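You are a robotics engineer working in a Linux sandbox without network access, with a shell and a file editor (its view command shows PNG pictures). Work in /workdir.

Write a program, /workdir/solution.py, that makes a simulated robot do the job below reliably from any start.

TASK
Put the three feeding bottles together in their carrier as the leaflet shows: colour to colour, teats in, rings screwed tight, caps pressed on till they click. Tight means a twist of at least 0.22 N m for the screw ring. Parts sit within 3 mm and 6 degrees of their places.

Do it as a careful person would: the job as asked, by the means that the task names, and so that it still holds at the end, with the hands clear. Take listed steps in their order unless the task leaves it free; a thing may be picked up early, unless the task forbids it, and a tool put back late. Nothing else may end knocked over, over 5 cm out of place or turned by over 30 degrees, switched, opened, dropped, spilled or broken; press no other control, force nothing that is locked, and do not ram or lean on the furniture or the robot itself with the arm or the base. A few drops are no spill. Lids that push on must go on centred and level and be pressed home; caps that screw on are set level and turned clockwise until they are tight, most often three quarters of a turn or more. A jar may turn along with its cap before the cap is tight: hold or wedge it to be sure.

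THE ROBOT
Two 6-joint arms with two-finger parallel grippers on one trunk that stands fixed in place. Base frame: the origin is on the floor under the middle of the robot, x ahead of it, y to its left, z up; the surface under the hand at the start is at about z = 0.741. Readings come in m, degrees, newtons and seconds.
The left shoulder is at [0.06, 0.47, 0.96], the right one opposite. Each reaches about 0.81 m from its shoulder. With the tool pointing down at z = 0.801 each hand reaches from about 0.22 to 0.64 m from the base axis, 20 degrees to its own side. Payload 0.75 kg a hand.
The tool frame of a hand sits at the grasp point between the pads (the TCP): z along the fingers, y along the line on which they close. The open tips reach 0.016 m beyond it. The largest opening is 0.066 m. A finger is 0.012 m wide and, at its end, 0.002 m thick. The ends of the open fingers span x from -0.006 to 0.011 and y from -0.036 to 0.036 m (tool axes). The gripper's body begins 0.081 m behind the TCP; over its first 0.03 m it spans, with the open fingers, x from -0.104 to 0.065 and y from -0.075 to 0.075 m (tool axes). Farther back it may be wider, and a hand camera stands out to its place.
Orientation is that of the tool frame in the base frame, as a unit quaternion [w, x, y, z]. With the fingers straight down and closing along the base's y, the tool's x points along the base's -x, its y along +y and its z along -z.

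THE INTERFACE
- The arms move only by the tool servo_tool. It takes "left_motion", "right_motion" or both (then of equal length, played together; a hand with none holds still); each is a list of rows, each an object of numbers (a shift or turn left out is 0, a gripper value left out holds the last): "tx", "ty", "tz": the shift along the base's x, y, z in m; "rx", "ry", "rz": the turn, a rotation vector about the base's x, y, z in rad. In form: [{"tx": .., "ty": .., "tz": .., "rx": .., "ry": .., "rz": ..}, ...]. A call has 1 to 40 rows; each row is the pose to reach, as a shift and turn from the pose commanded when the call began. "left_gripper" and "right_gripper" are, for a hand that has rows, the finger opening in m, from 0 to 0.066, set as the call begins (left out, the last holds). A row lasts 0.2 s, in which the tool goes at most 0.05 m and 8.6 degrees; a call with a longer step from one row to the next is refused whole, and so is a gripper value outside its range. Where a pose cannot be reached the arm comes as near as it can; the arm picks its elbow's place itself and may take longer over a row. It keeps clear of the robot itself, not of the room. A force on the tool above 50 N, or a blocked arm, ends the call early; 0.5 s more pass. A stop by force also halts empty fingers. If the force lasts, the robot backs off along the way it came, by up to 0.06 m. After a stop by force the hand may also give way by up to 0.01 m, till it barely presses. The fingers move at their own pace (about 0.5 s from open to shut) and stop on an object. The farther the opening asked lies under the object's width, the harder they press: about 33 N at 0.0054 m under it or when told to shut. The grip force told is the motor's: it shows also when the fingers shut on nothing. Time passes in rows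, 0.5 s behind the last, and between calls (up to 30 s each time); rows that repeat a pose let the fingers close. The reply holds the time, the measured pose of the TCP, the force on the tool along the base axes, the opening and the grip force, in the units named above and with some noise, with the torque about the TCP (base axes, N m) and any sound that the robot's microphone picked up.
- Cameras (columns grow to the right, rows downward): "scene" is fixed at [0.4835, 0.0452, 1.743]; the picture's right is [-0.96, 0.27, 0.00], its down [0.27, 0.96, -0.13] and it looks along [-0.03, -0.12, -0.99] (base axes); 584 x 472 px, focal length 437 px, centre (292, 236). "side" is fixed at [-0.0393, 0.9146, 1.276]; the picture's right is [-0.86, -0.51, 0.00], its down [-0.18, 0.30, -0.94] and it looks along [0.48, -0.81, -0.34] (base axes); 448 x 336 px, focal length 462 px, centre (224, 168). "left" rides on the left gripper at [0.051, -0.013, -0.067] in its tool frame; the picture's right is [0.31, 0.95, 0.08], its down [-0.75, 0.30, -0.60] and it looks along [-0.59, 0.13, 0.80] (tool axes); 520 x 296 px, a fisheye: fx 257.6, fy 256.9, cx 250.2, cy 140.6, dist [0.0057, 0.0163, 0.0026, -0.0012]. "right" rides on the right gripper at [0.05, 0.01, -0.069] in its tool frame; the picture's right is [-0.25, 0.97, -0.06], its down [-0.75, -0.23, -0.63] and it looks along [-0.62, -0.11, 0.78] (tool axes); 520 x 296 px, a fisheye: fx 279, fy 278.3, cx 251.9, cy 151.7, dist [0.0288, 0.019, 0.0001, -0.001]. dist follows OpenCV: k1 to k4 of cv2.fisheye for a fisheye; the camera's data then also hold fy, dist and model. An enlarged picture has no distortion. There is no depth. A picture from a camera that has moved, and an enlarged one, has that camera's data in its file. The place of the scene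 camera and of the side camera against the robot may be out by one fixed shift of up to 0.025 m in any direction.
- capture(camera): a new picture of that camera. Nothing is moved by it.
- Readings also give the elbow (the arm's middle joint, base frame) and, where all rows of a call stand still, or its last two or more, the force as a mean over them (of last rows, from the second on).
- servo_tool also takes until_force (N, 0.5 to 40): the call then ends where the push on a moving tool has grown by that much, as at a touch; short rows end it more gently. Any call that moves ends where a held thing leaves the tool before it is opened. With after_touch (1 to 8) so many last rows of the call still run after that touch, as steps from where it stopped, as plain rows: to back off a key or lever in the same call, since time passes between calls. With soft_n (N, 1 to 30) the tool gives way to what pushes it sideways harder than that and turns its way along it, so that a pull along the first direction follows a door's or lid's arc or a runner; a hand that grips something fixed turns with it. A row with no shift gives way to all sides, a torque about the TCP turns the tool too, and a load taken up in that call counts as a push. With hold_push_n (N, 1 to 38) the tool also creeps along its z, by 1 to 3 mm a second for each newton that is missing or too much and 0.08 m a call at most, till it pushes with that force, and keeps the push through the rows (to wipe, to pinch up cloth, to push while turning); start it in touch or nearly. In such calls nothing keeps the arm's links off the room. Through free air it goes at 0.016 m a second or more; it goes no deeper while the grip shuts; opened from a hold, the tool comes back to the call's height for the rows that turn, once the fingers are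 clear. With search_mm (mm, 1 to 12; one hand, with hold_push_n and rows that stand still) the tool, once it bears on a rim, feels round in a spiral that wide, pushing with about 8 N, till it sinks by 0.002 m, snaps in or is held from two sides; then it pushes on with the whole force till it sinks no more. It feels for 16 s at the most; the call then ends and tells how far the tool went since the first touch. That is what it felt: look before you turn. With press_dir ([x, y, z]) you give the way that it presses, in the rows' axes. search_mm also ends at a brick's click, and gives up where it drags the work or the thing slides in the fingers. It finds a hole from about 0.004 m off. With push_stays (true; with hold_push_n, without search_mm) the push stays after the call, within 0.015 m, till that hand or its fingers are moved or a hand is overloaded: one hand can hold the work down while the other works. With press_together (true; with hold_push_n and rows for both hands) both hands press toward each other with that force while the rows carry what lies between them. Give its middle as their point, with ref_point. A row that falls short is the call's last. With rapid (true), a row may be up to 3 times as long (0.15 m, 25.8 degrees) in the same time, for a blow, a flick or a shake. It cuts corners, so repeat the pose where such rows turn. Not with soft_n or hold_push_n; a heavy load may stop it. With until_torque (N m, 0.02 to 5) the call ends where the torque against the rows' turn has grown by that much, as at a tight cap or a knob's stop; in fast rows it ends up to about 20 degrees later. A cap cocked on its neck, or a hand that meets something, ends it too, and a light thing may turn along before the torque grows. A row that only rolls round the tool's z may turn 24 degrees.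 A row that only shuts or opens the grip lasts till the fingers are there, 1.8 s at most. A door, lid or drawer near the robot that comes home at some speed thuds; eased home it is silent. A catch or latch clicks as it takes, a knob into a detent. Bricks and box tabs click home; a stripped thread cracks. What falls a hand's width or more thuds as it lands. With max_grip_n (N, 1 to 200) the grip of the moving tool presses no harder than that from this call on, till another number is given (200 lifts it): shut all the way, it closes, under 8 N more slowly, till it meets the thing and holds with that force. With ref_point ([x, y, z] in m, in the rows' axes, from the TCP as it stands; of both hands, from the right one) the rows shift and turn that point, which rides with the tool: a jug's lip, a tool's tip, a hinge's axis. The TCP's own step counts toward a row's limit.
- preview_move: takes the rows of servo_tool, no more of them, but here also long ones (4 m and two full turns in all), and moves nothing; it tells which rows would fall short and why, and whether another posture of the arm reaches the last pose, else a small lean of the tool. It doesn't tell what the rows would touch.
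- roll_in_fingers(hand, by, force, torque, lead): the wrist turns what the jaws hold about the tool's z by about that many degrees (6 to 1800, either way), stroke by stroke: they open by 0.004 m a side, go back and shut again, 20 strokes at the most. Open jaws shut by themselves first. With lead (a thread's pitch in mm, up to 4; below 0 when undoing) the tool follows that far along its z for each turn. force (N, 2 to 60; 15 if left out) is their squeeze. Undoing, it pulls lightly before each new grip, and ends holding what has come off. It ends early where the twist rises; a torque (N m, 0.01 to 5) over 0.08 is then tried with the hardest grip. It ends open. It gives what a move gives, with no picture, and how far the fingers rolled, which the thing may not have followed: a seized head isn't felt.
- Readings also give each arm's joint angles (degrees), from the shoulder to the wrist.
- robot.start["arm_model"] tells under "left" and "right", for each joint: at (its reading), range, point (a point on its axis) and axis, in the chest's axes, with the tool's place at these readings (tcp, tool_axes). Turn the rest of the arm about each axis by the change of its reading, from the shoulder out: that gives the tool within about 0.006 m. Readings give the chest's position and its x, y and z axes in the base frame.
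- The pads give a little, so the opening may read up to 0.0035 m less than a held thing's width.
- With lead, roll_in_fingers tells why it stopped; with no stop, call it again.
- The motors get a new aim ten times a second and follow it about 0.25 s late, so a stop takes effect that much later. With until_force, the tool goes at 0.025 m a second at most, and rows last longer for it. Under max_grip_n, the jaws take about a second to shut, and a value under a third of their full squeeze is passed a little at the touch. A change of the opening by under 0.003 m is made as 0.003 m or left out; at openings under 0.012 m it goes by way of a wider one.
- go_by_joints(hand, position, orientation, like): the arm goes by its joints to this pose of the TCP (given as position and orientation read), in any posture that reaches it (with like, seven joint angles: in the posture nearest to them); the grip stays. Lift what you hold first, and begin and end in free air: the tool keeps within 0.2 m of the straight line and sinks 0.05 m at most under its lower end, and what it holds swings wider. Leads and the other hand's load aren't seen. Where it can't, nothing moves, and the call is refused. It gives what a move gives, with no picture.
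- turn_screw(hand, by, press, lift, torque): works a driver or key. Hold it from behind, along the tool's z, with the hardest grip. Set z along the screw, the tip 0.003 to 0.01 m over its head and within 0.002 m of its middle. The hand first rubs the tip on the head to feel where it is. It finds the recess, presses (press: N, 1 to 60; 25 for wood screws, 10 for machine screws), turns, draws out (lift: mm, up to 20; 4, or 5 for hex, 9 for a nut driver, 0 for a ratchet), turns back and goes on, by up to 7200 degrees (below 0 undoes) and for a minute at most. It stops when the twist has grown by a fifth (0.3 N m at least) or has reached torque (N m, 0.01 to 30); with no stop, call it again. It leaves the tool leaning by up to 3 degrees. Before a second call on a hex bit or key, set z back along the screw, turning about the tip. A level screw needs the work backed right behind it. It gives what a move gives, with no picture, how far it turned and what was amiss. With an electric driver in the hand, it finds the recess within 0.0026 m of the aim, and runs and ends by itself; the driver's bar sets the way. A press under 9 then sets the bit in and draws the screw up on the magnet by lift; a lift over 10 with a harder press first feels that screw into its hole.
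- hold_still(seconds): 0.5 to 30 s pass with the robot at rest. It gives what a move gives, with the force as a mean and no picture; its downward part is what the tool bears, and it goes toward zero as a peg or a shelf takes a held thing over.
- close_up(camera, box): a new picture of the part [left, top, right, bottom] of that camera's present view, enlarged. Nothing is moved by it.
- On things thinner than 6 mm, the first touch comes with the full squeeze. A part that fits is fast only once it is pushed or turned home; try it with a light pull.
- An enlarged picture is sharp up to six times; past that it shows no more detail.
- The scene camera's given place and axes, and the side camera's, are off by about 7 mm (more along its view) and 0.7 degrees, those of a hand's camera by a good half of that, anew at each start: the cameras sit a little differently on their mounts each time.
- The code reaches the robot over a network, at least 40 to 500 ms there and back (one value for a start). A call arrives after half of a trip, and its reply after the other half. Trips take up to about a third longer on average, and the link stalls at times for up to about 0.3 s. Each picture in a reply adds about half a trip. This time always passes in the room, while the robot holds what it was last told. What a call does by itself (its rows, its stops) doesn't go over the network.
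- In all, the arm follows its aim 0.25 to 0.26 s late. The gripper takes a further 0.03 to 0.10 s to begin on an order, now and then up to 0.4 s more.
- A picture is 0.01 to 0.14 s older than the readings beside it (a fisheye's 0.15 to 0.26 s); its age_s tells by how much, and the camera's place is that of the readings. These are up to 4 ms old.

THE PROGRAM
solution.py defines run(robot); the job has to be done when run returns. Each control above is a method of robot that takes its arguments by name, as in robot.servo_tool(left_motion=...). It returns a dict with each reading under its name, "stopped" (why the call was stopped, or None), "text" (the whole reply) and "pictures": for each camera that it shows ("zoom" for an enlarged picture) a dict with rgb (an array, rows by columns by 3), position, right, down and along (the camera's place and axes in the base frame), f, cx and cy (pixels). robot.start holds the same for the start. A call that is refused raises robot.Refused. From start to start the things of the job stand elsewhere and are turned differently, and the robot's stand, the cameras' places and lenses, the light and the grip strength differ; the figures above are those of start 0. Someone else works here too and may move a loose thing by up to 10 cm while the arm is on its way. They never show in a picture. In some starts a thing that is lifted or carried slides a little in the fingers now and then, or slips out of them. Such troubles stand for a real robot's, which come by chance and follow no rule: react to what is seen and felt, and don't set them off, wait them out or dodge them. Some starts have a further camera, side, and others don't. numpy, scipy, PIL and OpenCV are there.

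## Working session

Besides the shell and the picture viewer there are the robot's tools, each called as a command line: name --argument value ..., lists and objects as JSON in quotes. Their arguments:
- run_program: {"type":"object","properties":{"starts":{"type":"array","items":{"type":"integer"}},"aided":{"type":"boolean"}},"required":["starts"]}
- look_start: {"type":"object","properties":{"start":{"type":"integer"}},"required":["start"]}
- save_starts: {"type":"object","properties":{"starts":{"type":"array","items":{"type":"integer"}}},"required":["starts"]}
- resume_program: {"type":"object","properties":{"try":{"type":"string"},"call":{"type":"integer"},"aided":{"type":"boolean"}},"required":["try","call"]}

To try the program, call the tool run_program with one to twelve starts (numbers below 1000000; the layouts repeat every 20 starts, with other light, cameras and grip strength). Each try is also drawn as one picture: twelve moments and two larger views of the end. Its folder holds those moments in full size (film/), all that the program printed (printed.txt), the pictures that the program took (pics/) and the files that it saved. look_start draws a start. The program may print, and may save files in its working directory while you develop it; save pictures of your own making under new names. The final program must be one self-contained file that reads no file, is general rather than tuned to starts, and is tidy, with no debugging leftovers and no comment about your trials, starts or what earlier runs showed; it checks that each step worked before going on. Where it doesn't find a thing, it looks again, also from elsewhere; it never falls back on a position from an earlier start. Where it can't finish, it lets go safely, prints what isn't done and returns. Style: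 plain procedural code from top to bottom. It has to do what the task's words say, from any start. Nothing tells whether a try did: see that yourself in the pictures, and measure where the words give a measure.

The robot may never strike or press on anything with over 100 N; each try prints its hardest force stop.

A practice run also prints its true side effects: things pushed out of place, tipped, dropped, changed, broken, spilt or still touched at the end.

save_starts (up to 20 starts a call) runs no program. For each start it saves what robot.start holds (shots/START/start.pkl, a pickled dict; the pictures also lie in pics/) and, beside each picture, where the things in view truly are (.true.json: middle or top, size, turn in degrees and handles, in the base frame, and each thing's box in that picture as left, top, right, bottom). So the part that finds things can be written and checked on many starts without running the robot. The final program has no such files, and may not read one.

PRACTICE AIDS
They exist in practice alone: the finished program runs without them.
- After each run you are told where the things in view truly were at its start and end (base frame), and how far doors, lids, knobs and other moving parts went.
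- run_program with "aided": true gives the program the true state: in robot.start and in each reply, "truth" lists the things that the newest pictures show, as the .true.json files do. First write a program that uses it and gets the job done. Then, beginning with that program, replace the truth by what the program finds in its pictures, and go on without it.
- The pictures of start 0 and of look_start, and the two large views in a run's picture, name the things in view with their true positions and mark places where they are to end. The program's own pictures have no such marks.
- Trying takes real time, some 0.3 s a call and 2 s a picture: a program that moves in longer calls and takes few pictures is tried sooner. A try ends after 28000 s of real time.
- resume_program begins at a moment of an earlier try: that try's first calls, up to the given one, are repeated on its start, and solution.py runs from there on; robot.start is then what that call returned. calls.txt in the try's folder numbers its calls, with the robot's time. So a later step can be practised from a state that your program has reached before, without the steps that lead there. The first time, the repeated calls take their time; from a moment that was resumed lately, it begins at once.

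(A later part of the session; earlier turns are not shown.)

```bash
cd /workdir && ls && wc -l src/* && cat mk.sh && cat src/p1_base* src/p2_shapes* src/p3_fit*
```

```text
__pycache__
dev
mk.sh
pics
runs
sb.sh
shots
solution.py
src
src_bak1
src_bak2
src_bak3
start0
v
  275 src/p1_base.py
  200 src/p2_shapes.py
  154 src/p3_fit.py
  183 src/p4_survey.py
   90 src/p5_calib.py
  283 src/p6_plan.py
  142 src/p7_find.py
  365 src/p8_hands.py
   96 src/p9_job.py
 1788 total
#!/bin/bash
# usage: mk.sh "dict(...)"  -> debug build ; mk.sh final
cd /workdir
if [ "$1" = final ]; then cat src/p*.py | grep -v '#D$' > solution.py
else (cat src/p*.py; echo; echo "OPT=dict($1)"; cat dev/log.py) > solution.py; fi
python3 -m py_compile solution.py && (python3 -m pyflakes solution.py 2>/dev/null | head); wc -l solution.py
"""Puts three feeding bottles together in their carrier: bottles, teats, screw rings, caps.

Poses are 4 x 4 matrices in the table's frame: the base's axes, with heights counted from the table top.
Where the arms and cameras truly stand in that frame is measured from the pictures.
"""

from itertools import permutations, product
from types import SimpleNamespace as Record

import cv2
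import numpy as np
from numpy.linalg import inv, norm
from scipy.spatial.transform import Rotation

X, Y, Z = np.eye(3)
MM = 0.001
DEG = np.pi / 180
ROUGH_BASE = -0.741 * Z

# The joints: how far each trails its command, how well the force reading tells that, and its sag per m of reach.
JOINTS = [0, 1, 3, 4, 5, 6]
JOINT_LAG = np.array([0.14, 0.78, 0.38, 0.13, 0.18, 0.19]) * DEG
JOINT_LAG_DOUBT = np.array([0.4, 0.35, 0.25, 0.2, 0.2, 0.5]) * DEG
JOINT_REVERSAL = np.array([0.04, 0.12, 0.1, 0.1, 0.1, 0.1]) * DEG
JOINT_SAG = np.array([0.0, -2.4, -0.7, 0.0, 0.0, 0.0]) * DEG
FREE_STIFFNESS = np.array([80.0, 90.0, 90.0, 40.0, 40.0, 15.0])
LOADED_STIFFNESS = np.array([300.0, 330.0, 550.0, 100.0, 100.0, 15.0])

# Where the fingertips bear on a thing, in the tool's frame.
PAD = np.array([3, 0, 13]) * MM


class Setback(Exception):
    """A step didn't work; its text tells what was seen or felt."""


# ---------------------------------------------------------------- poses

def shift(offset):
    """The pose (or poses) that shifts by the offset."""
    offset = np.asarray(offset, float)
    pose = np.tile(np.eye(4), offset.shape[:-1] + (1, 1))
    pose[..., :3, 3] = offset
    return pose


def turn(axis, angle=1.0):
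    """The pose (or poses) that turns by the rotation vector axis * angle."""
    vector = np.asarray(angle, float)[..., None] * axis
    pose = shift(np.zeros(vector.shape))
    pose[..., :3, :3] = Rotation.from_rotvec(vector.reshape(-1, 3)).as_matrix().reshape(vector.shape + (3,))
    return pose


def twist(values):
    """The pose (or poses) from a shift, a rotation vector and, where given, stretches along x, y and z."""
    pose = shift(values[..., :3]) @ turn(values[..., 3:6])
    pose[..., :values.shape[-1] - 6] *= 1 + values[..., None, 6:]
    return pose


def unstretched(pose):
    return pose / np.r_[norm(pose[:3, :3], axis=0), 1]


def untwist(pose):
    return np.concatenate([pose[..., :3, 3], Rotation.from_matrix(pose[..., :3, :3]).as_rotvec()], -1)


def apply(pose, points):
    """Points (n x 3) as moved by a pose, or by each of several poses."""
    return points @ np.swapaxes(pose[..., :3, :3], -1, -2) + pose[..., None, :3, 3]


def raised(pose, height):
    return shift(height * Z) @ pose


def lean(pose):
    """The angle between a pose's z axis and the vertical."""
    return np.arccos(np.clip(pose[..., 2, 2], -1, 1))


def bearing(vector):
    return np.arctan2(vector[..., 1], vector[..., 0])


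def on_the_table(pose):
    return shift(pose[:3, 3] * [1, 1, 0]) @ turn(Z, bearing(pose[:3, 0]))


def dot(first, second):
    return np.einsum("...i,...i", first, second)


def unit(vectors):
    return vectors / norm(vectors, axis=-1, keepdims=True)


def grid(*values):
    """Every combination of the values, as one flat array for each argument."""
    return [axis.ravel() for axis in np.meshgrid(*values, indexing="ij")]


# ---------------------------------------------------------------- arms

def read_pose(reading, side):
    pose = shift(reading[side + "_position"])
    pose[:3, :3] = Rotation.from_quat(np.roll(reading[side + "_orientation"], -1)).as_matrix()
    return pose


def told_camera_pose(picture):
    pose = shift(picture["position"])
    axes = np.column_stack([picture["right"], picture["down"], picture["along"]])
    pose[:3, :3] = Rotation.from_matrix(axes).as_matrix()
    return pose


def make_arm(start, side):
    """An arm's measures. Its errors are: six joint offsets, the base's shift, the camera's shift and turn."""
    model = start["arm_model"][side]
    _, shoulder, elbow, _, wrist, _ = np.array(model["point"])[JOINTS]
    upper = elbow - shoulder
    outward = turn(Z, bearing(wrist - shoulder))[:3, 0]
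    return Record(
        side=side, shoulder=shoulder + start["chest position"],
        upper=norm(upper), fore=norm(wrist - elbow), hand=norm(model["tcp"] - wrist),
        crook=np.arctan2(upper @ outward, upper[2]) - model["at"][1] * DEG,
        limits=np.array(model["range"])[JOINTS] * DEG,
        mount=inv(read_pose(start, side)) @ told_camera_pose(start["pictures"][side]),
        errors=None, mounted=False, lagging=np.zeros(6), lead=np.zeros(6), held=None, hold=None)


def forward(arm, joints):
    q = np.moveaxis(joints, -1, 0)
    return (shift(arm.shoulder) @ turn(Z, q[0]) @ turn(Y, q[1] + arm.crook) @ shift(arm.upper * Z)
            @ turn(Y, q[2] - arm.crook) @ shift(arm.fore * Z)
            @ turn(Z, q[3]) @ turn(Y, q[4]) @ turn(Z, q[5]) @ shift(arm.hand * Z))


def backward(arm, pose):
    wrist = pose[..., :3, 3] - arm.hand * pose[..., :3, 2] - arm.shoulder
    cosine = ((wrist ** 2).sum(-1) - arm.upper ** 2 - arm.fore ** 2) / (2 * arm.upper * arm.fore)
    bend = np.arccos(np.clip(cosine, -1, np.cos(6 * DEG)))
    pitch = (np.arctan2(norm(wrist[..., :2], axis=-1), wrist[..., 2])
             - np.arctan2(arm.fore * np.sin(bend), arm.upper + arm.fore * np.cos(bend)))
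    rest = inv(turn(Z, bearing(wrist)) @ turn(Y, pitch + bend)) @ pose
    return np.stack([bearing(wrist), pitch - arm.crook, bend + arm.crook, bearing(rest[..., :3, 2]),
                     lean(rest), np.arctan2(rest[..., 2, 1], -rest[..., 2, 0])], -1)


def true_pose(arm, joints):
    """Where the tool truly is at these joint readings."""
    return shift(ROUGH_BASE + arm.errors[6:9]) @ forward(arm, joints + arm.errors[:6])


def joints_for(arm, pose):
    """The joint readings at which the tool truly has this pose."""
    return backward(arm, shift(-ROUGH_BASE - arm.errors[6:9]) @ pose) - arm.errors[:6]


def joints_now(job, arm):
    return backward(arm, read_pose(job.reading, arm.side))


def tool_now(job, arm):
    return true_pose(arm, joints_now(job, arm))


def gap_now(job, arm):
    return job.reading[arm.side + "_finger_gap"]


def strain(arm, pose):
    """How awkward a tool pose is: 0 when easy, 1 with the arm nearly straight, infinite out of reach."""
    joints = joints_for(arm, pose)
    bend = joints[..., 2] - arm.crook
    within = ((joints > arm.limits[:, 0] + 3 * DEG) & (joints < arm.limits[:, 1] - 3 * DEG)).all(-1)
    usable = within & (bend > 22 * DEG) & (bend < 152 * DEG) & (joints[..., 4] > 15 * DEG)
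    return np.where(usable, np.clip((62 * DEG - bend) / (40 * DEG), 0, 1) ** 2, np.inf)


# ---------------------------------------------------------------- moving

def servo(job, arm, steps, gap=None, **options):
    """One servo_tool call; each step is a shift and a rotation vector from the commanded pose."""
    names = ("tx", "ty", "tz", "rx", "ry", "rz")
    options[arm.side + "_motion"] = [dict(zip(names, map(float, step))) for step in steps]
    if gap is not None:
        options[arm.side + "_gripper"] = float(gap)
    job.reading = job.robot.servo_tool(**options)
    job.sounds += job.reading.get("heard") or ""
    if arm.held:
        pose = tool_now(job, arm) @ arm.hold
        arm.held.pose = on_the_table(pose) if arm.held is job.carrier else pose
    return job.reading


def lead_under(arm, joints, point, wrench):
    """How far the joints' command is ahead of them when they bear a force and torque at a point of the tool."""
    poses = forward(arm, joints + 1e-5 * np.eye(7, 6)) @ shift(point)
    lead = -(steps_from(poses[6], poses[:6]) / 1e-5) @ wrench / FREE_STIFFNESS
    free = np.clip(lead, -1.5 * JOINT_LAG, 1.5 * JOINT_LAG)
    return free + (lead - free) * FREE_STIFFNESS / LOADED_STIFFNESS


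def command_lead(job, arm, joints):
    """How far the joints' command is ahead of them now, from their last movement and the motors' torque."""
    force = job.reading.get(arm.side + "_mean force", job.reading[arm.side + "_wrist_force"])
    felt = lead_under(arm, joints, -arm.hand * Z, np.concatenate([force, job.reading[arm.side + "_torque"]]))
    return np.clip(arm.lead, felt - JOINT_LAG_DOUBT, felt + JOINT_LAG_DOUBT)


def steps_from(origin, poses):
    """Shifts and rotation vectors, in base axes, that lead from one pose to others."""
    steps = untwist(poses @ inv(origin))
    steps[..., :3] = poses[..., :3, 3] - origin[..., :3, 3]
    return steps


def path_through(arm, corners, pace):
    """Tool poses along straight lines through the corners, one a row, easing in and out."""
    corners = np.array(corners)
    joints = joints_for(arm, corners)
    legs = steps_from(corners[:-1], corners[1:])
    swing = np.maximum(norm(legs[:, 3:], axis=1), abs(np.diff(joints[:, 5])))
    marks = np.cumsum(np.r_[0, np.maximum(norm(legs[:, :3], axis=1), 0.28 * swing) + 1e-6])
    way = [marks[-1]]
    while way[0] > 0:
        way.insert(0, way[0] - min(pace, 1 * MM + 1.2 * (marks[-1] - way[0]), 8 * MM + 0.5 * way[0]))
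    between = np.column_stack([np.interp(way[1:], marks, column) for column in np.c_[joints, corners[:, :3, 3]].T])
    path = true_pose(arm, between[:, :6])
    path[:, :3, 3] = between[:, 6:]
    return path


def move(job, arm, goals, pace=0.04, push=0.0, **options):
    """Takes the tool through the goals, leading each joint by its lag. False if the move was stopped."""
    joints = joints_now(job, arm)
    commands = [joints + command_lead(job, arm, joints)]
    pushing = lead_under(arm, joints, PAD, np.r_[push * Z, 0, 0, 0])
    for target in joints_for(arm, path_through(arm, [true_pose(arm, joints), *goals], pace)):
        arm.lagging = np.clip(arm.lagging + (target - joints) / JOINT_REVERSAL, -1, 1)
        joints = target
        arm.lead = np.where(abs(pushing) > JOINT_LAG, pushing, arm.lagging * JOINT_LAG)
        command = target + arm.lead
        step = steps_from(forward(arm, commands[-1]), forward(arm, command))
        rows = int(max(norm(step[:3]) / 0.047, norm(step[3:]) / (8.3 * DEG))) + 1
        commands.extend(np.linspace(commands[-1], command, rows + 1)[1:])
    commands = np.array(commands + commands[-1:])
    wrists = (forward(arm, commands) @ shift(-arm.hand * Z))[:, :2, 3] - arm.shoulder[:2]
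    poses = forward(arm, commands + np.outer(norm(wrists, axis=1), JOINT_SAG))
    for first in range(0, len(poses) - 1, 40):
        if servo(job, arm, steps_from(poses[first], poses[first + 1:first + 41]), **options)["stopped"]:
            arm.lagging = arm.lead = np.zeros(6)
            return False
    return True


def go(job, arm, goals, pace=0.04, **options):
    """A move that has to run to its end."""
    if not move(job, arm, goals, pace, **options):
        raise Setback(f"the {arm.side} arm was stopped: {job.reading['stopped']}")


def relax(job, arm):
    """Takes the strain out of an arm that is in touch with something, so that it won't spring when it lets go."""
    joints = joints_now(job, arm)
    servo(job, arm, [steps_from(forward(arm, joints + command_lead(job, arm, joints)), forward(arm, joints))])
    arm.lagging = arm.lead = np.zeros(6)


def set_gap(job, arm, gap, force=200):
    servo(job, arm, np.zeros((1, 6)), gap, max_grip_n=force)


# ---------------------------------------------------------------- shapes

COLOURS = ("pink", "blue", "green")
LIGHT = X
TINTS = {"pink": np.array([0, 1.0, -0.09]), "blue": np.array([0, -0.14, -0.99]),
         "green": np.array([0, -0.74, 0.67]), "yellow": np.array([0, 0.14, 0.99]),
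         "brown": np.array([0, 0.45, 0.89]), "white": np.zeros(3)}
POCKET_PITCH = 78.1


def loop(height, half, corner=None, stretch=0.0):
    """Points round a level circle, or round a square (stretched along x) with round corners; given in mm."""
    corner = half if corner is None else corner
    outward = turn(Z, np.arange(3.75, 360, 7.5) * DEG)[:, :3, 0]
    return (np.sign(outward) * [half - corner + stretch, half - corner, 0] + corner * outward + height * Z) * MM


def make_shape(profile, contrast, marks=(), stretch=0.0, cut_off=False):
    """A body from its loops, bottom to top. A contrast tells how much lighter and how much more of its own
    colour the inside of an edge is; a mark is a further loop that shows, with its contrast and any other tint."""
    here = np.array([loop(*row, stretch=stretch) for row in profile])
    there = np.roll(here, -1, 1)
    walls = np.cross(there[1:] - here[:-1], here[1:] - there[:-1])
    lid = np.broadcast_to(Z, here[:1].shape)
    faces = np.concatenate([-lid, walls, walls[-1:] if cut_off else lid])
    starts, ends, lefts, rights = (np.concatenate(pair).reshape(-1, 3) for pair in (
        (here, here[:-1]), (there, here[1:]), (faces[1:], np.roll(walls, 1, 1)), (faces[:-1], walls)))
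    heights, halves, corners = np.array([(row[0], row[1], row[-1]) for row in profile]).T * MM
    dense = np.vstack([*np.linspace(starts, ends, 30), *(mark[0] for mark in marks)])
    skin = dense[np.unique(np.round(dense / (6 * MM)), axis=0, return_index=True)[1]]
    return Record(heights=heights, halves=halves, corners=corners, stretch=stretch * MM, height=heights[-1],
                  radius=norm(starts[:, :2], axis=1).max(), angular=(corners < halves).any(),
                  skin=skin, starts=starts, ends=ends, lefts=lefts, rights=rights, contrast=contrast, marks=marks)


SHAPES = {
    "tray": make_shape([(0, 101.5, 9), (11.4, 101.5, 9), (11.5, 97.5, 5)], (-0.7, 0.5), stretch=23.5),
    "carrier": make_shape(
        [(0, 42.3, 14.6), (34.7, 42.3, 14.6), (36, 41, 13.3)], (0.5, 0), stretch=77.4,
        marks=[(loop(36, half, 0.565 * half) + (place - 1) * POCKET_PITCH * MM * X, (0, 0), sign * TINTS[colour])
               for place, colour in enumerate(COLOURS) for half, sign in ((33.8, 1.8), (28.7, -1.8))]),
    "bottle": make_shape(
        [(0, 23.4, 12.5), (3, 26, 14), (70.6, 26, 14), (76, 24.7, 15), (81, 21.9, 19), (84, 20), (97, 20)], (0.5, 0.5),
        marks=[(loop(97, 20), (1, 0), 0), (loop(97, 16.9), (-1, 0), 0),
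               (loop(30, 26, 14), (0, 1.5), 0), (loop(40, 26, 14), (0, -1.5), 0)]),
    "teat": make_shape(
        [(0, 14.2), (6.6, 15.2), (6.7, 19.9), (8.6, 19.9), (8.7, 15.9), (13, 15.9), (19, 14.3), (24, 10.6), (27, 5.7),
         (34, 5.7), (37, 6), (40.5, 4.5), (42, 2)], (0.5, 0.8)),
    "ring": make_shape(
        [(0, 25.6), (14, 25.6), (15, 24.4), (15.1, 21.8), (20, 21.8), (21, 20.5)], (0.1, 1),
        marks=[(loop(21, 16.2), (-1, 0), 0)]),
    "cap": make_shape(
        [(0, 24.7), (19, 24.3), (29.8, 21), (36, 12.9), (38, 1.5)], (0.3, 0.7),
        marks=[(loop(7.1, 24.7), (0.5, -1.5), 0)]),
    "finger": make_shape([(0, 1, 0.2), (97, 17.6, 0.2)], (-1, 0), stretch=2),
    "fingertip": make_shape([(0, 1, 0.05), (35, 7, 0.05)], (-1, 0), stretch=2, cut_off=True),
}


def make_thing(kind, colour, pose, pocket=None):
    """A part belongs in or over the pocket of some colour, and is aboard once it has been let go there."""
    return Record(identity=object(), kind=kind, colour=colour, shape=SHAPES[kind], pose=pose,
                  pocket=pocket, tumbled=False, aboard=False, turned=0.0, twists=[0.0], done=False)


def name_of(thing):
    return f"{thing.pocket} {thing.kind}" if thing.pocket else thing.kind


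def resting(job, thing, attitudes):
    """The poses in which a thing, in these attitudes, just touches the table."""
    return shift(-job.size * apply(attitudes, thing.shape.starts).min(-2) * Z) @ attitudes


def set_poses(things, poses):
    for thing, pose in zip(things, poses):
        thing.pose = pose


def point_of(job, thing, height):
    """The point of a thing's axis at this height of its shape."""
    return thing.pose[:3, 3] + job.size * height * thing.pose[:3, 2]


def middle_of(job, thing):
    return point_of(job, thing, thing.shape.height / 2)


def distance_to_thing(job, thing, points):
    """About how far points are outside a thing; below zero inside it."""
    shape = thing.shape
    x, y, z = np.moveaxis(apply(inv(thing.pose), points), -1, 0) / job.size
    corner = np.interp(z, shape.heights, shape.corners)
    flat = np.interp(z, shape.heights, shape.halves) - corner
    sideways = np.hypot(np.maximum(abs(x) - flat - shape.stretch, 0), np.maximum(abs(y) - flat, 0)) - corner
    return job.size * np.maximum(sideways, np.maximum(-z, z - shape.height))


def fingers(job, tool, gap, kind="finger"):
    """A hand's two fingers as things; their poses skew the shape into a finger's wedge."""
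    wedges = [[[1.615, 0, -0.076, 3.4 * MM], [0, -1, 0.2685 * side, (gap / 2 + MM) * side],
               [0, 0, -1, 15.6 * MM], [0, 0, 0, 1]] for side in (1, -1)]
    return [make_thing(kind, "white", tool @ wedge / [job.size, job.size, job.size, 1]) for wedge in wedges]


# ---------------------------------------------------------------- pictures

def make_view(job, picture, arm=None):
    rgb = picture["rgb"].astype(np.float32) / 255
    view = Record(
        rgb=rgb, lab=cv2.cvtColor(rgb, cv2.COLOR_RGB2Lab), extent=np.array(rgb.shape[1::-1]),
        focus=np.array([picture["f"], picture.get("fy", picture["f"])]),
        centre=np.array([picture["cx"], picture["cy"]]) - 0.5, bend=picture.get("dist"),
        told=told_camera_pose(picture), arm=arm, slack=np.zeros(6), sightings=[])
    if arm:
        view.joints, view.gap = joints_now(job, arm), gap_now(job, arm)
    view.pose = camera_pose(job, view)
    return view


def camera_in_tool(arm):
    return twist(arm.errors[9:]) @ arm.mount


def camera_pose(job, view):
    if view.arm:
        return true_pose(view.arm, view.joints) @ camera_in_tool(view.arm) @ twist(view.slack)
    return shift(ROUGH_BASE + job.scene_errors[:3] + view.told[:3, 3]) @ turn(job.scene_errors[3:]) \
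        @ shift(-view.told[:3, 3]) @ view.told


def hand_view(job, arm):
    arm.last_view = make_view(job, job.robot.capture(camera=arm.side)["pictures"][arm.side], arm)
    return arm.last_view


def pixels(view, points, pose=np.eye(4)):
    """Where points, moved by the pose or by each of several poses, lie in the picture."""
    local = apply(inv(view.pose) @ pose, points)
    if view.bend is None:
        gain = 1 / local[..., 2]
    else:
        aside = np.hypot(local[..., 0], local[..., 1]) + 1e-12
        angle = np.arctan2(aside, local[..., 2])
        gain = angle * np.polyval([*view.bend[::-1], 1], np.minimum(angle ** 2, 2.5)) / aside
    return view.centre + view.focus * gain[..., None] * local[..., :2]


def in_picture(view, spots):
    return ((spots > 3) & (spots < view.extent - 4)).all(-1)


def sample(image, spots):
    """An image's values at rows of pixel positions."""
    return cv2.remap(image, spots.astype(np.float32), None, cv2.INTER_LINEAR, borderMode=cv2.BORDER_REPLICATE)


def unblocked(job, points, rays, things):
    """Which of the rays from the points pass all the things."""
    free = np.ones(len(points), bool)
    for thing in things:
        reach = job.size * np.hypot(thing.shape.radius, thing.shape.height / 2) + 2 * MM
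        towards = middle_of(job, thing) - points
        along = dot(towards, rays)
        near = free & (along + reach > 2 * MM) & (dot(towards, towards) - along ** 2 < reach ** 2)
        if near.any():
            way = np.geomspace(np.maximum(along[near] - reach, 1.5 * MM), along[near] + reach, 24)
            distances = distance_to_thing(job, thing, points[near] + way[..., None] * rays[near])
            free[near] = distances.min(0) > (1 * MM if thing.kind == "finger" else -0.7 * MM)
    return free


def outline(job, view, thing, things, count=100):
    """Evenly spread points of the edges that a thing shows, with the direction to their inside in the picture."""
    shape = thing.shape
    towards = (inv(thing.pose) @ view.pose)[:3, 3] / job.size - shape.starts
    left, right = (towards * shape.lefts).sum(1) > 0, (towards * shape.rights).sum(1) > 0
    pieces = [(shape.starts[left > right], shape.ends[left > right], shape.contrast, 0),
              (shape.ends[right > left], shape.starts[right > left], shape.contrast, 0)]
    pieces += [(points, np.roll(points, -1, 0), contrast, tint) for points, contrast, tint in shape.marks]
    starts, ends, contrasts = np.concatenate([
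        np.broadcast_arrays(first, second, light * LIGHT + own * TINTS[thing.colour] + tint)
        for first, second, (light, own), tint in pieces], 1)
    spans = pixels(view, job.size * ends, thing.pose) - pixels(view, job.size * starts, thing.pose)
    lengths = norm(spans, axis=1) + 1e-9
    places = np.interp((np.arange(count) + 0.5) / count, np.r_[0, np.cumsum(lengths)] / lengths.sum(),
                       np.arange(len(lengths) + 1))
    edge = places.astype(int)
    points = starts[edge] + (places - edge)[:, None] * (ends - starts)[edge]
    marked = edge >= (left != right).sum()
    placed = apply(thing.pose, job.size * points)
    rays = unit(view.pose[:3, 3] - placed)
    distinct = marked | unblocked(job, placed, -rays, [thing])
    seen = distinct & in_picture(view, pixels(view, placed))
    seen[seen] = unblocked(job, placed[seen], rays[seen], things)
    inward = spans[:, ::-1] * [1, -1] / lengths[:, None]
    return Record(thing=thing, points=points[seen], inward=inward[edge[seen]], contrasts=contrasts[edge[seen]],
                  marked=marked[seen], share=seen.sum() / max(distinct.sum(), 1), spacing=lengths.sum() / count)


# ---------------------------------------------------------------- fitting shapes to pictures

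# Shares of an outline that lie on the picture's edges.
FAIR_SUPPORT, SURE_SUPPORT, GOOD_SUPPORT, CERTAIN_SUPPORT = 0.35, 0.5, 0.6, 0.7
LEAST_SUPPORT = {"carrier": 0.4, "bottle": 0.35, "teat": 0.38, "ring": 0.5, "cap": 0.42}
GROWTH = np.repeat([[0], [0], [1]], 3, axis=0)


def edge_strength(steps, contrasts):
    """How much colour steps across an edge look like the contrast expected there."""
    return np.maximum(dot(steps, contrasts.astype(np.float32)) + 0.55 * np.sqrt(dot(steps, steps)), 0)


def slopes_of(view, width):
    """The picture's colour steps to the right and downward, blurred to this width."""
    blurred = cv2.GaussianBlur(view.lab, (0, 0), width)
    return [cv2.Sobel(blurred, -1, *order, scale=0.3 * width) for order in ((1, 0), (0, 1))]


def likeness(job, view, line, poses, slopes):
    """For each pose, the sum over an outline's points of how clear an edge (0 to 1) runs along there."""
    spots = pixels(view, job.size * line.points, poses)
    rightward, downward = (sample(slope, spots) for slope in slopes)
    right, down = line.inward.T[..., None].astype(np.float32)
    across, along = rightward * right + downward * down, rightward * down - downward * right
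    strength = edge_strength(across, line.contrasts)
    clarity = strength / (strength + 12) * dot(across, across) / (dot(across, across) + 4 * dot(along, along) + 1e-6)
    return np.where(in_picture(view, spots), clarity, 0.2).sum(-1)


def find_edges(job, view, line, reach):
    """Notes the picture's edge next to each point of an outline, how clear it is, and how many points lie on one."""
    spots = pixels(view, job.size * line.points, line.thing.pose)
    offsets = np.arange(-reach - 1.5, reach + 1.6, 0.5)
    across = spots[:, None] + offsets[:, None] * line.inward[:, None]
    along = line.inward[:, None, ::-1] * [1, -1]
    colours = np.array([sample(view.lab, across + aside * along) for aside in (-1.5, 0, 1.5)])
    steps = (colours[:, :, 4:] + colours[:, :, 3:-1] - colours[:, :, 1:-3] - colours[:, :, :-4]).mean(0) / 3
    strength = edge_strength(steps, line.contrasts[:, None])
    before, here, after, offsets = strength[:, :-2], strength[:, 1:-1], strength[:, 2:], offsets[3:-3]
    askew = norm(colours[2] - colours[0], axis=-1)[:, 3:-3] / 3 / (norm(steps, axis=-1)[:, 1:-1] + 1e-6)
    peaks = np.where((here > before) & (here >= after), here, 0)
    aligned = 1 / (1 + (np.minimum(askew, 9) / 0.4) ** 4)
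    exact = offsets + (peaks > 0) * (before - after) / np.minimum(before + after - 2 * here, -1e-6) / 4
    best = np.arange(len(spots)), (peaks * aligned * np.exp(-(offsets / (0.7 * reach)) ** 2)).argmax(1)
    line.found = spots + exact[best][:, None] * line.inward
    line.clarity = aligned[best] * peaks[best] ** 2 / (peaks[best] ** 2 + 6)
    hits = line.clarity * np.exp(-(exact[best] / (2.5 * edge_doubt(view, line))) ** 2)
    line.support = np.prod([hits[part].mean() ** part.mean() for part in (line.marked, ~line.marked) if part.any()])


def edge_doubt(view, line):
    """By how many pixels a true edge may lie off the shape's outline."""
    return 0.45 + 0.25 * MM * view.focus[0] / norm(line.thing.pose[:3, 3] - view.pose[:3, 3])


def edge_flow(job, view, line, frame, spread):
    """How far an outline's points move inward in the picture for each of the spread's twists in a frame."""
    nudged = frame @ twist(1e-5 * np.vstack([spread.T, 0 * spread.T[0]])) @ inv(frame) @ line.thing.pose
    spots = pixels(view, job.size * line.points, nudged)
    return dot(spots[:-1] - spots[-1], line.inward).T / 1e-5


def edge_misses(job, view, line, leeway):
    """How far inward the found edges lie from an outline, and what weight each deserves."""
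    misses = ((line.found - pixels(view, job.size * line.points, line.thing.pose)) * line.inward).sum(1)
    doubt = edge_doubt(view, line)
    weights = line.clarity / (1 + (misses / (leeway * doubt)) ** 2) ** 2
    return misses, weights * min(line.spacing, 5) / 25 / doubt ** 2


def outlines(job, view, things, count):
    hiding = things + [other for other in job.things if other not in things]
    if view.arm and things[0].kind != "fingertip":
        hiding += fingers(job, view.pose @ inv(camera_in_tool(view.arm)), view.gap)
    lines = [outline(job, view, thing, hiding, count * (1 + len(thing.shape.marks) // 3)) for thing in things]
    return [line for line in lines if line.share > 0.12]


def shows(job, view, thing):
    return any(line.share > 0.2 for line in outlines(job, view, [thing], 40))


def fit(job, view, things, frame, spread):
    """Moves the things together onto their edges in the picture and returns their outlines there.
    The spread's columns are the likely twists in the frame."""
    starts, unity = [inv(frame) @ thing.pose for thing in things], np.eye(len(spread.T))

    def put(amount):
        for thing, start in zip(things, starts):
            thing.pose = frame @ twist(spread @ amount) @ start

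    lines = outlines(job, view, things, max(16, 48 // len(things)))
    if not lines:
        return []
    flow = np.vstack([edge_flow(job, view, line, frame, spread) for line in lines])
    stiffness = flow.T @ flow / len(flow)
    span, best = 1.5 * np.sqrt(np.trace(stiffness)), 0 * unity[:1]
    while span > 2:
        scatter = np.linalg.cholesky(inv(unity / 1.5 + stiffness / span ** 2))
        count = int(np.clip(40 * span, 200, 2000))
        jumps = job.chance.normal(size=(count, len(unity))) @ scatter.T
        tries = np.vstack([best, job.chance.choice(best, count) + jumps])
        slopes = slopes_of(view, np.clip(span / 5, 1.2, 6))
        motions = frame @ twist(tries @ spread.T) @ inv(frame)
        scores = sum(likeness(job, view, line, motions @ line.thing.pose, slopes) for line in lines)
        best = tries[np.argsort(0.002 * (tries ** 2).sum(1) - scores / len(flow))[:8]]
        span = min(span / 2, 12)
    amount = best[0]
    put(amount)
    for reach in (5, 3):
        lines = outlines(job, view, things, 80)
        for line in lines:
            find_edges(job, view, line, reach)
            line.flow = edge_flow(job, view, line, frame @ twist(spread @ amount), spread)
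        for leeway in (1.5 * reach, reach, 0.7 * reach):
            matrix, pull = unity.copy(), -amount
            for line in lines:
                misses, weights = edge_misses(job, view, line, leeway)
                matrix += line.flow.T * weights @ line.flow
                pull += line.flow.T * weights @ misses
            amount = amount + np.linalg.solve(matrix, pull)
            put(amount)
    for line in lines:
        find_edges(job, view, line, 3)
    return lines


def support_of(lines):
    """The share of the outlines' points that lie on edges of the picture."""
    return sum(line.support * len(line.points) for line in lines) / max(sum(len(line.points) for line in lines), 15)


def spread_of(doubt):
    return np.diag(doubt * np.repeat([MM, DEG, 0.01], 3)[:len(doubt)])


def refit(job, view, things, frame, *doubts):
    """Fits things together within ever wider doubts (mm, degrees and percent of stretch, in the frame) until they
    fit well; a further fit has to be clearly better to count. Returns their support."""
    starts = poses = [thing.pose for thing in things]
    support = 0.1
    for doubt in doubts:
        set_poses(things, starts)
        lines = fit(job, view, things, frame, spread_of(doubt))
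        note_fit(job, view, things, lines, frame, starts[0])  #D
        if support_of(lines) > support + 0.1:
            support, poses = support_of(lines), [thing.pose for thing in things]
        if support > GOOD_SUPPORT:
            break
    set_poses(things, poses)
    return support
```

```bash
cd /workdir && cat src/p4_survey* src/p5_calib*
```

```text
# ---------------------------------------------------------------- the table as the scene camera sees it

CELL = 5 * MM
CELLS = np.stack(np.meshgrid(np.arange(0, 1, CELL), np.arange(-1, 1, CELL), [0], indexing="ij"), -1)[:, :, 0]
STAND_EDGE = np.array([0.185, 0, 0.82])
TRAY_FLOOR = 4 * MM
PLAIN = {"teat": "yellow", "carrier": "white", "tray": "brown"}
ALL_ROUND = turn(Z, np.arange(0, 360, 15) * DEG)
STANDING = {"tray": turn(Z, np.arange(0, 180, 6) * DEG), "carrier": turn(Z, np.arange(0, 360, 8) * DEG),
            "bottle": ALL_ROUND[:6:2], "teat": ALL_ROUND[:1], "ring": ALL_ROUND[:1], "cap": ALL_ROUND[:1]}
# The leans at which a part that has tumbled may come to rest.
TUMBLED_LEANS = {"bottle": [90], "teat": [50, 115], "ring": [90, 180], "cap": [91, 107, 175]}


def smoothed(mask, operation, diameter):
    disc = cv2.getStructuringElement(cv2.MORPH_ELLIPSE, (round(diameter / CELL) | 1,) * 2)
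    return cv2.morphologyEx(mask.astype(np.uint8), operation, disc) > 0


def at_cells(layer, points):
    rows, columns, _ = np.moveaxis(np.round((points - CELLS[0, 0]) / CELL).astype(int), -1, 0)
    return layer[rows.clip(0, layer.shape[0] - 1), columns.clip(0, layer.shape[1] - 1)]


def patch_areas(mask):
    """For each cell of a mask, the area of the patch that it belongs to."""
    _, labels = cv2.connectedComponents(mask.astype(np.uint8))
    return mask * np.bincount(labels.ravel())[labels] * CELL ** 2


def distance_to_feet(job, things, points):
    """How far points, seen from above, are outside the nearest of some things that stand on the table."""
    return np.min([np.ones(points.shape[:-1]),
                   *(distance_to_thing(job, thing, points * [1, 1, 0] + 6 * MM * Z) for thing in things)], axis=0)


def floor_at(job, points):
    return TRAY_FLOOR * (distance_to_feet(job, job.trays, points) < 0)


def missing(job, kind=None):
    return [thing for thing in [job.carrier, *job.parts] if thing not in job.things and kind in (None, thing.kind)]


def map_table(view):
    """What the cells of the table's plane show. Bare table is bluish, or part of the largest patch without edges."""
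    spots = pixels(view, CELLS)
    seen = in_picture(view, spots) & (CELLS[..., 0] > STAND_EDGE[0])
    rgb = sample(cv2.GaussianBlur(view.rgb, (0, 0), 1), spots) * seen[..., None] + 0.02
    rgb /= np.median(rgb[rgb.min(-1) >= np.percentile(rgb.min(-1), 98)], axis=0)
    steps = cv2.morphologyEx(rgb, cv2.MORPH_GRADIENT, np.ones((3, 3))).max(-1)
    calm = patch_areas(smoothed(seen & (steps < 0.07), cv2.MORPH_OPEN, 0.03))
    coolness = np.log(rgb[..., 1] * rgb[..., 2] / rgb[..., 0] ** 2) * (rgb.max(-1) > 0.2)
    blue = smoothed(coolness > 0.35 * max(np.median(coolness[calm == calm.max()]), 0.2), cv2.MORPH_OPEN, 0.01)
    return Record(seen=seen, bare=patch_areas(blue | (calm == calm.max())) > 0.01, calm=calm > 0.01,
                  edges=steps > 0.1, pale=rgb.min(-1) > 0.55)


def mark_busy_cells(job, table):
    """Adds to the map the leaflet's cells, and those that are worth a closer look."""
    known = distance_to_feet(job, job.trays + [job.carrier] * (job.carrier.pose is not None), CELLS) < 0.02
    beyond = smoothed(~table.bare & ~known, cv2.MORPH_OPEN, 0.13)
    table.leaflet = patch_areas(smoothed(beyond & table.pale & ~table.calm, cv2.MORPH_OPEN, 0.01)) > 0.01
    edges = smoothed(table.edges & ~smoothed(beyond, cv2.MORPH_DILATE, 0.05), cv2.MORPH_CLOSE, 0.04)
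    table.busy = smoothed(smoothed(edges, cv2.MORPH_OPEN, 0.035) | known, cv2.MORPH_DILATE, 0.04) & table.seen
    for thing in missing(job):
        if thing.pose is not None:
            around = norm(CELLS - middle_of(job, thing) * [1, 1, 0], axis=-1) < 0.13
            table.busy |= around & table.seen & ~table.calm & ~table.leaflet


def off_centre(view, points):
    return abs(pixels(view, points) / view.extent - 0.5).max(-1)


def look_from_above(job):
    """Maps the table and finds the trays on it, in the scene camera's whole picture."""
    job.overview = view = make_view(job, job.robot.capture(camera="scene")["pictures"]["scene"])
    job.table = map_table(view)
    view.cells = CELLS[::2, ::2][(smoothed(job.table.bare, cv2.MORPH_CLOSE, 0.4) & ~job.table.bare)[::2, ::2]]
    found = search(job, [view], "tray", 2, STANDING["tray"] / np.r_[3 * [job.size], 1], 0)
    job.trays = (found + [tray for tray in job.trays if not overlaps(job, tray, found)])[:2]
    mark_busy_cells(job, job.table)


def enlarged_views(job):
    """Enlarged views of the scene camera, which share the table's busy cells among them."""
    whole, cells, views = job.overview, CELLS[job.table.busy], []
    half = whole.extent / whole.extent.min() * min(0.2 * whole.focus[0] / whole.pose[2, 3], whole.extent.min() / 2)
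    left = np.clip(pixels(whole, cells[::7]), 0.2 * half, whole.extent - 0.2 * half)
    while len(left) > 8 and len(views) < 6:
        middles = np.clip(left[::3], half, whole.extent - half)
        margins = (abs(left - middles[:, None]) / half).max(-1)
        best = np.argmax(np.clip(1 - (margins / 0.85) ** 4, 0, 1).sum(1))
        box = [int(side) for side in np.r_[middles[best] - half, middles[best] + half]]
        views.append(make_view(job, job.robot.close_up(camera="scene", box=box)["pictures"]["zoom"]))
        left = left[margins[best] > 0.85]
    margins = np.array([off_centre(view, cells) for view in views])
    for view, margin in zip(views, margins):
        view.cells = cells[margin <= np.minimum(margins.min(0), 0.5)]
    return views


def any_attitude(kind):
    """All the ways in which a part may stand or lie."""
    return np.vstack([STANDING[kind], *(ALL_ROUND[::(24 if angle > 170 else 1 if kind == "bottle" else 2)]
                                        @ turn(Y, angle * DEG) for angle in TUMBLED_LEANS[kind])])


def likely_poses(job, view, kind, attitudes):
    """Scores a shape's outline, in each attitude, over the view's cells; gives the best pose of each patch."""
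    eye, probe = view.pose[:3, 3], make_thing(kind, PLAIN.get(kind, "white"), None)
    slopes = slopes_of(view, max(probe.shape.radius / 35, 2 * MM) * view.focus[0] / eye[2])
    patches = np.floor(view.cells / max(0.045, probe.shape.radius)) @ [1, 1000, 0]
    for patch, probe.pose in product(np.unique(patches), resting(job, probe, attitudes)):
        middle = middle_of(job, probe)
        cells = view.cells[patches == patch]
        places = cells + (eye - cells) * middle[2] / eye[2] - middle
        poses = shift(places + np.outer(floor_at(job, places + middle) * (kind != "tray"), Z)) @ probe.pose
        probe.pose = poses[len(poses) // 2]
        line = outline(job, view, probe, [probe], 32 + 8 * len(probe.shape.marks))
        if line.share > 0.4:
            scores = likeness(job, view, line, poses, slopes) / len(line.points)
            yield Record(score=scores.max(), pose=poses[scores.argmax()], view=view)


def overlaps(job, thing, others):
    return sum(distance_to_thing(job, other, middle_of(job, thing)[None])[0] < 8 * MM for other in others)


def try_guess(job, view, probe, size_doubt):
    """Fits a guess, which also tells how much larger than thought the thing is. A tray keeps its own measures."""
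    tray = probe.kind == "tray"
    frame = shift(middle_of(job, probe) * [1, 1, 0]) @ turn(Z, bearing(probe.pose[:3, 0]))
    spread = np.c_[spread_of([3, 3, 0, 0, 0, 10, 3 * tray, 3 * tray, 0]), size_doubt * GROWTH]
    lines = fit(job, view, [probe], frame, spread)
    probe.view, probe.support = view, sum(line.support * min(1, line.share / 0.6) for line in lines)
    probe.larger = norm(probe.pose[:3, 2])
    probe.pose = probe.pose if tray else unstretched(probe.pose)


def search(job, views, kind, count, attitudes, size_doubt=0.012, least=SURE_SUPPORT):
    """Looks all over the views for so many things of one kind."""
    guesses = [guess for view in views for guess in likely_poses(job, view, kind, attitudes)]
    taken, tried, found = job.things * (kind != "tray"), [], []
    for guess in sorted(guesses, key=lambda guess: -guess.score):
        probe = make_thing(kind, PLAIN.get(kind, "white"), guess.pose)
        certain = [other for other in tried if other.support > CERTAIN_SUPPORT]
        if len(certain) == count or len(tried) == 15 * count + len(attitudes):
            break
        alike = [other for other in tried if abs(lean(other.pose) - lean(probe.pose)) < DEG]
        if not overlaps(job, probe, taken + certain) and overlaps(job, probe, alike) < 3:
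            try_guess(job, guess.view, probe, size_doubt)
            tried.append(probe)
    for probe in sorted(tried, key=lambda probe: -probe.support):
        probe.ok = not overlaps(job, probe, found)  #D
        ruled_out = found + job.false_finds * bool(probe.support < CERTAIN_SUPPORT and kind in TUMBLED_LEANS)
        if len(found) < count and probe.support > least and not overlaps(job, probe, ruled_out):
            found.append(probe)
    print('  ', kind, ' '.join('%.2f#%d' % (p.support, tried.index(p)) for p in found), 'next %.2f' % max([p.support for p in tried if p.ok and not any(p is f for f in found)] + [0]), end='')  #D
    return found


def colour_match(job, thing, colour):
    """How much of this colour a thing shows in the view in which it was found."""
    spots = pixels(thing.view, job.size * thing.shape.skin * [0.85, 0.85, 1], thing.pose)
    return np.median(sample(thing.view.lab, spots[None])[0], axis=0) @ TINTS[colour]


def find_missing(job, views, kind, least):
    """Searches for the missing parts of one kind, tells them apart by colour and adds them to the job's things.
    Once the hands are at work, a part that isn't found for certain may have tumbled."""
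    wanted = missing(job, kind)
    attitudes = any_attitude(kind) if any(part.tumbled for part in wanted) else STANDING[kind]
    found = search(job, views, kind, len(wanted), attitudes, least=least) if wanted else []
    order = max(permutations(wanted, len(found)), key=lambda order: sum(
        colour_match(job, probe, part.colour) for probe, part in zip(found, order)))
    set_poses(order, [probe.pose for probe in found])
    job.things += order
    for part in missing(job, kind):
        part.tumbled = bool(job.calibrations)


# ---------------------------------------------------------------- calibration

ARM_DOUBTS = np.r_[np.array([1, 1, 1, 2.5, 2.5, 2.5]) * DEG, np.array([6, 6, 10]) * MM,
                   np.repeat([0.3 * MM, 0.25 * DEG], 3)]
SCENE_DOUBTS = np.repeat([15 * MM, 0.6 * DEG], 3)
SLACK_DOUBTS = np.repeat([0.4 * MM, 0.12 * DEG], 3)


def camera_flow(job, view, frame):
    """How a view's camera shifts and turns, in a frame, with each of the job's errors and with its own slack."""
    columns, back = [], inv(camera_pose(job, view)) @ frame
    for errors in (job.errors, view.slack):
        for index in range(len(errors)):
            errors[index] += 1e-5
            columns.append(inv(frame) @ camera_pose(job, view) @ back)
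            errors[index] -= 1e-5
    return untwist(np.array(columns)).T / 1e-5


def note_sightings(job, view, reach):
    lines = outlines(job, view, job.things, 60)
    for line in lines:
        find_edges(job, view, line, reach)
    view.sightings = [line for line in lines if line.support > 0.3 and line.share > 0.25]


def adjust(job, views):
    """Least squares over all views for the errors of arms and cameras, the things' places and their size."""
    things = list({id(line.thing): line.thing for view in views for line in view.sightings}.values())
    first_thing = len(job.errors) + 6 * len(views)
    doubts = np.r_[ARM_DOUBTS, ARM_DOUBTS, SCENE_DOUBTS, np.tile(SLACK_DOUBTS, len(views)),
                   np.full(3 * len(things) + 1, 0.1)]
    for leeway in (12, 6, 3, 2):
        values = np.concatenate([job.errors, *(view.slack for view in views), np.zeros(3 * len(things) + 1)])
        matrix, pull = np.diag(doubts ** -2), -values / doubts ** 2
        for number, view in enumerate(views):
            for line in view.sightings:
                links = np.zeros((7, len(doubts)))
                links[:6, np.r_[:len(job.errors), len(job.errors) + 6 * number + np.arange(6)]] = -view.flow
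                column = first_thing + 3 * things.index(line.thing)
                links[:2, column:column + 2] = np.eye(2)
                links[:6, column + 2] = np.r_[np.cross(line.thing.pose[:3, 3], Z), Z] * line.thing.shape.angular
                links[6, -1] = 1
                flow = np.c_[edge_flow(job, view, line, np.eye(4), np.eye(6)),
                             edge_flow(job, view, line, line.thing.pose, GROWTH)]
                misses, weights = edge_misses(job, view, line, leeway)
                matrix += links.T @ (flow.T * weights @ flow) @ links
                pull += links.T @ (flow.T * weights @ misses)
        job.covariance = inv(matrix)
        change, slacks, places, (growth,) = np.split(job.covariance @ pull, [len(job.errors), first_thing, -1])
        job.errors += change
        job.size += growth
        for view, slack in zip(views, slacks.reshape(-1, 6)):
            view.slack += slack
            view.pose = camera_pose(job, view)
        for thing, (x, y, angle) in zip(things, places.reshape(-1, 3)):
            thing.pose = shift([x, y, 0]) @ thing.pose @ turn(Z, angle)


def mount_camera(job, arm, views):
    """Corrects where a hand's camera sits by where its views show the fingertips."""
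    corrections = []
    for view in views:
        tips = fingers(job, view.pose @ inv(arm.mount), view.gap, "fingertip")
        expected = tips[0].pose
        if support_of(fit(job, view, tips, view.pose, spread_of([3, 3, 8, 0.3, 0.3, 0.3]))) > GOOD_SUPPORT:
            corrections.append(untwist(inv(view.pose) @ expected @ inv(tips[0].pose) @ view.pose))
    if len(corrections) < 3:
        raise Setback(f"the {arm.side} hand's camera doesn't show the fingertips")
    print('<%d %s>' % (len(corrections), np.std(corrections, 0)[:3] * 1000), end='')  #D
    arm.mount, arm.mounted = arm.mount @ twist(np.median(corrections, axis=0)), True


def register(job, view):
    """Lines a hand's view up with all the things, within what is still in doubt; tells whether that worked."""
    frame = view.pose = camera_pose(job, view)
    count = len(job.errors)
    flow = (camera_flow(job, view, frame) - camera_flow(job, job.overview, frame))[:, :count]
    spread = np.linalg.cholesky(flow @ job.covariance[:count, :count] @ flow.T + np.diag(3 * SLACK_DOUBTS) ** 2)
    places = [thing.pose for thing in job.things]
    lines = fit(job, view, job.things, frame, spread)
    view.slack = untwist(inv(frame) @ places[0] @ inv(job.things[0].pose) @ frame)
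    set_poses(job.things, places)
    view.pose = camera_pose(job, view)
    view.flow = camera_flow(job, view, np.eye(4))
    note_sightings(job, view, 4)
    print('[%d/%d %.0f]' % (len(view.sightings), sum(line.share > 0.25 for line in lines), norm(view.slack[:3] + np.cross(view.slack[3:], .2 * Z)) * 1000), end='')  #D
    return len(view.sightings) >= max(1, 0.6 * sum(line.share > 0.25 for line in lines))
```

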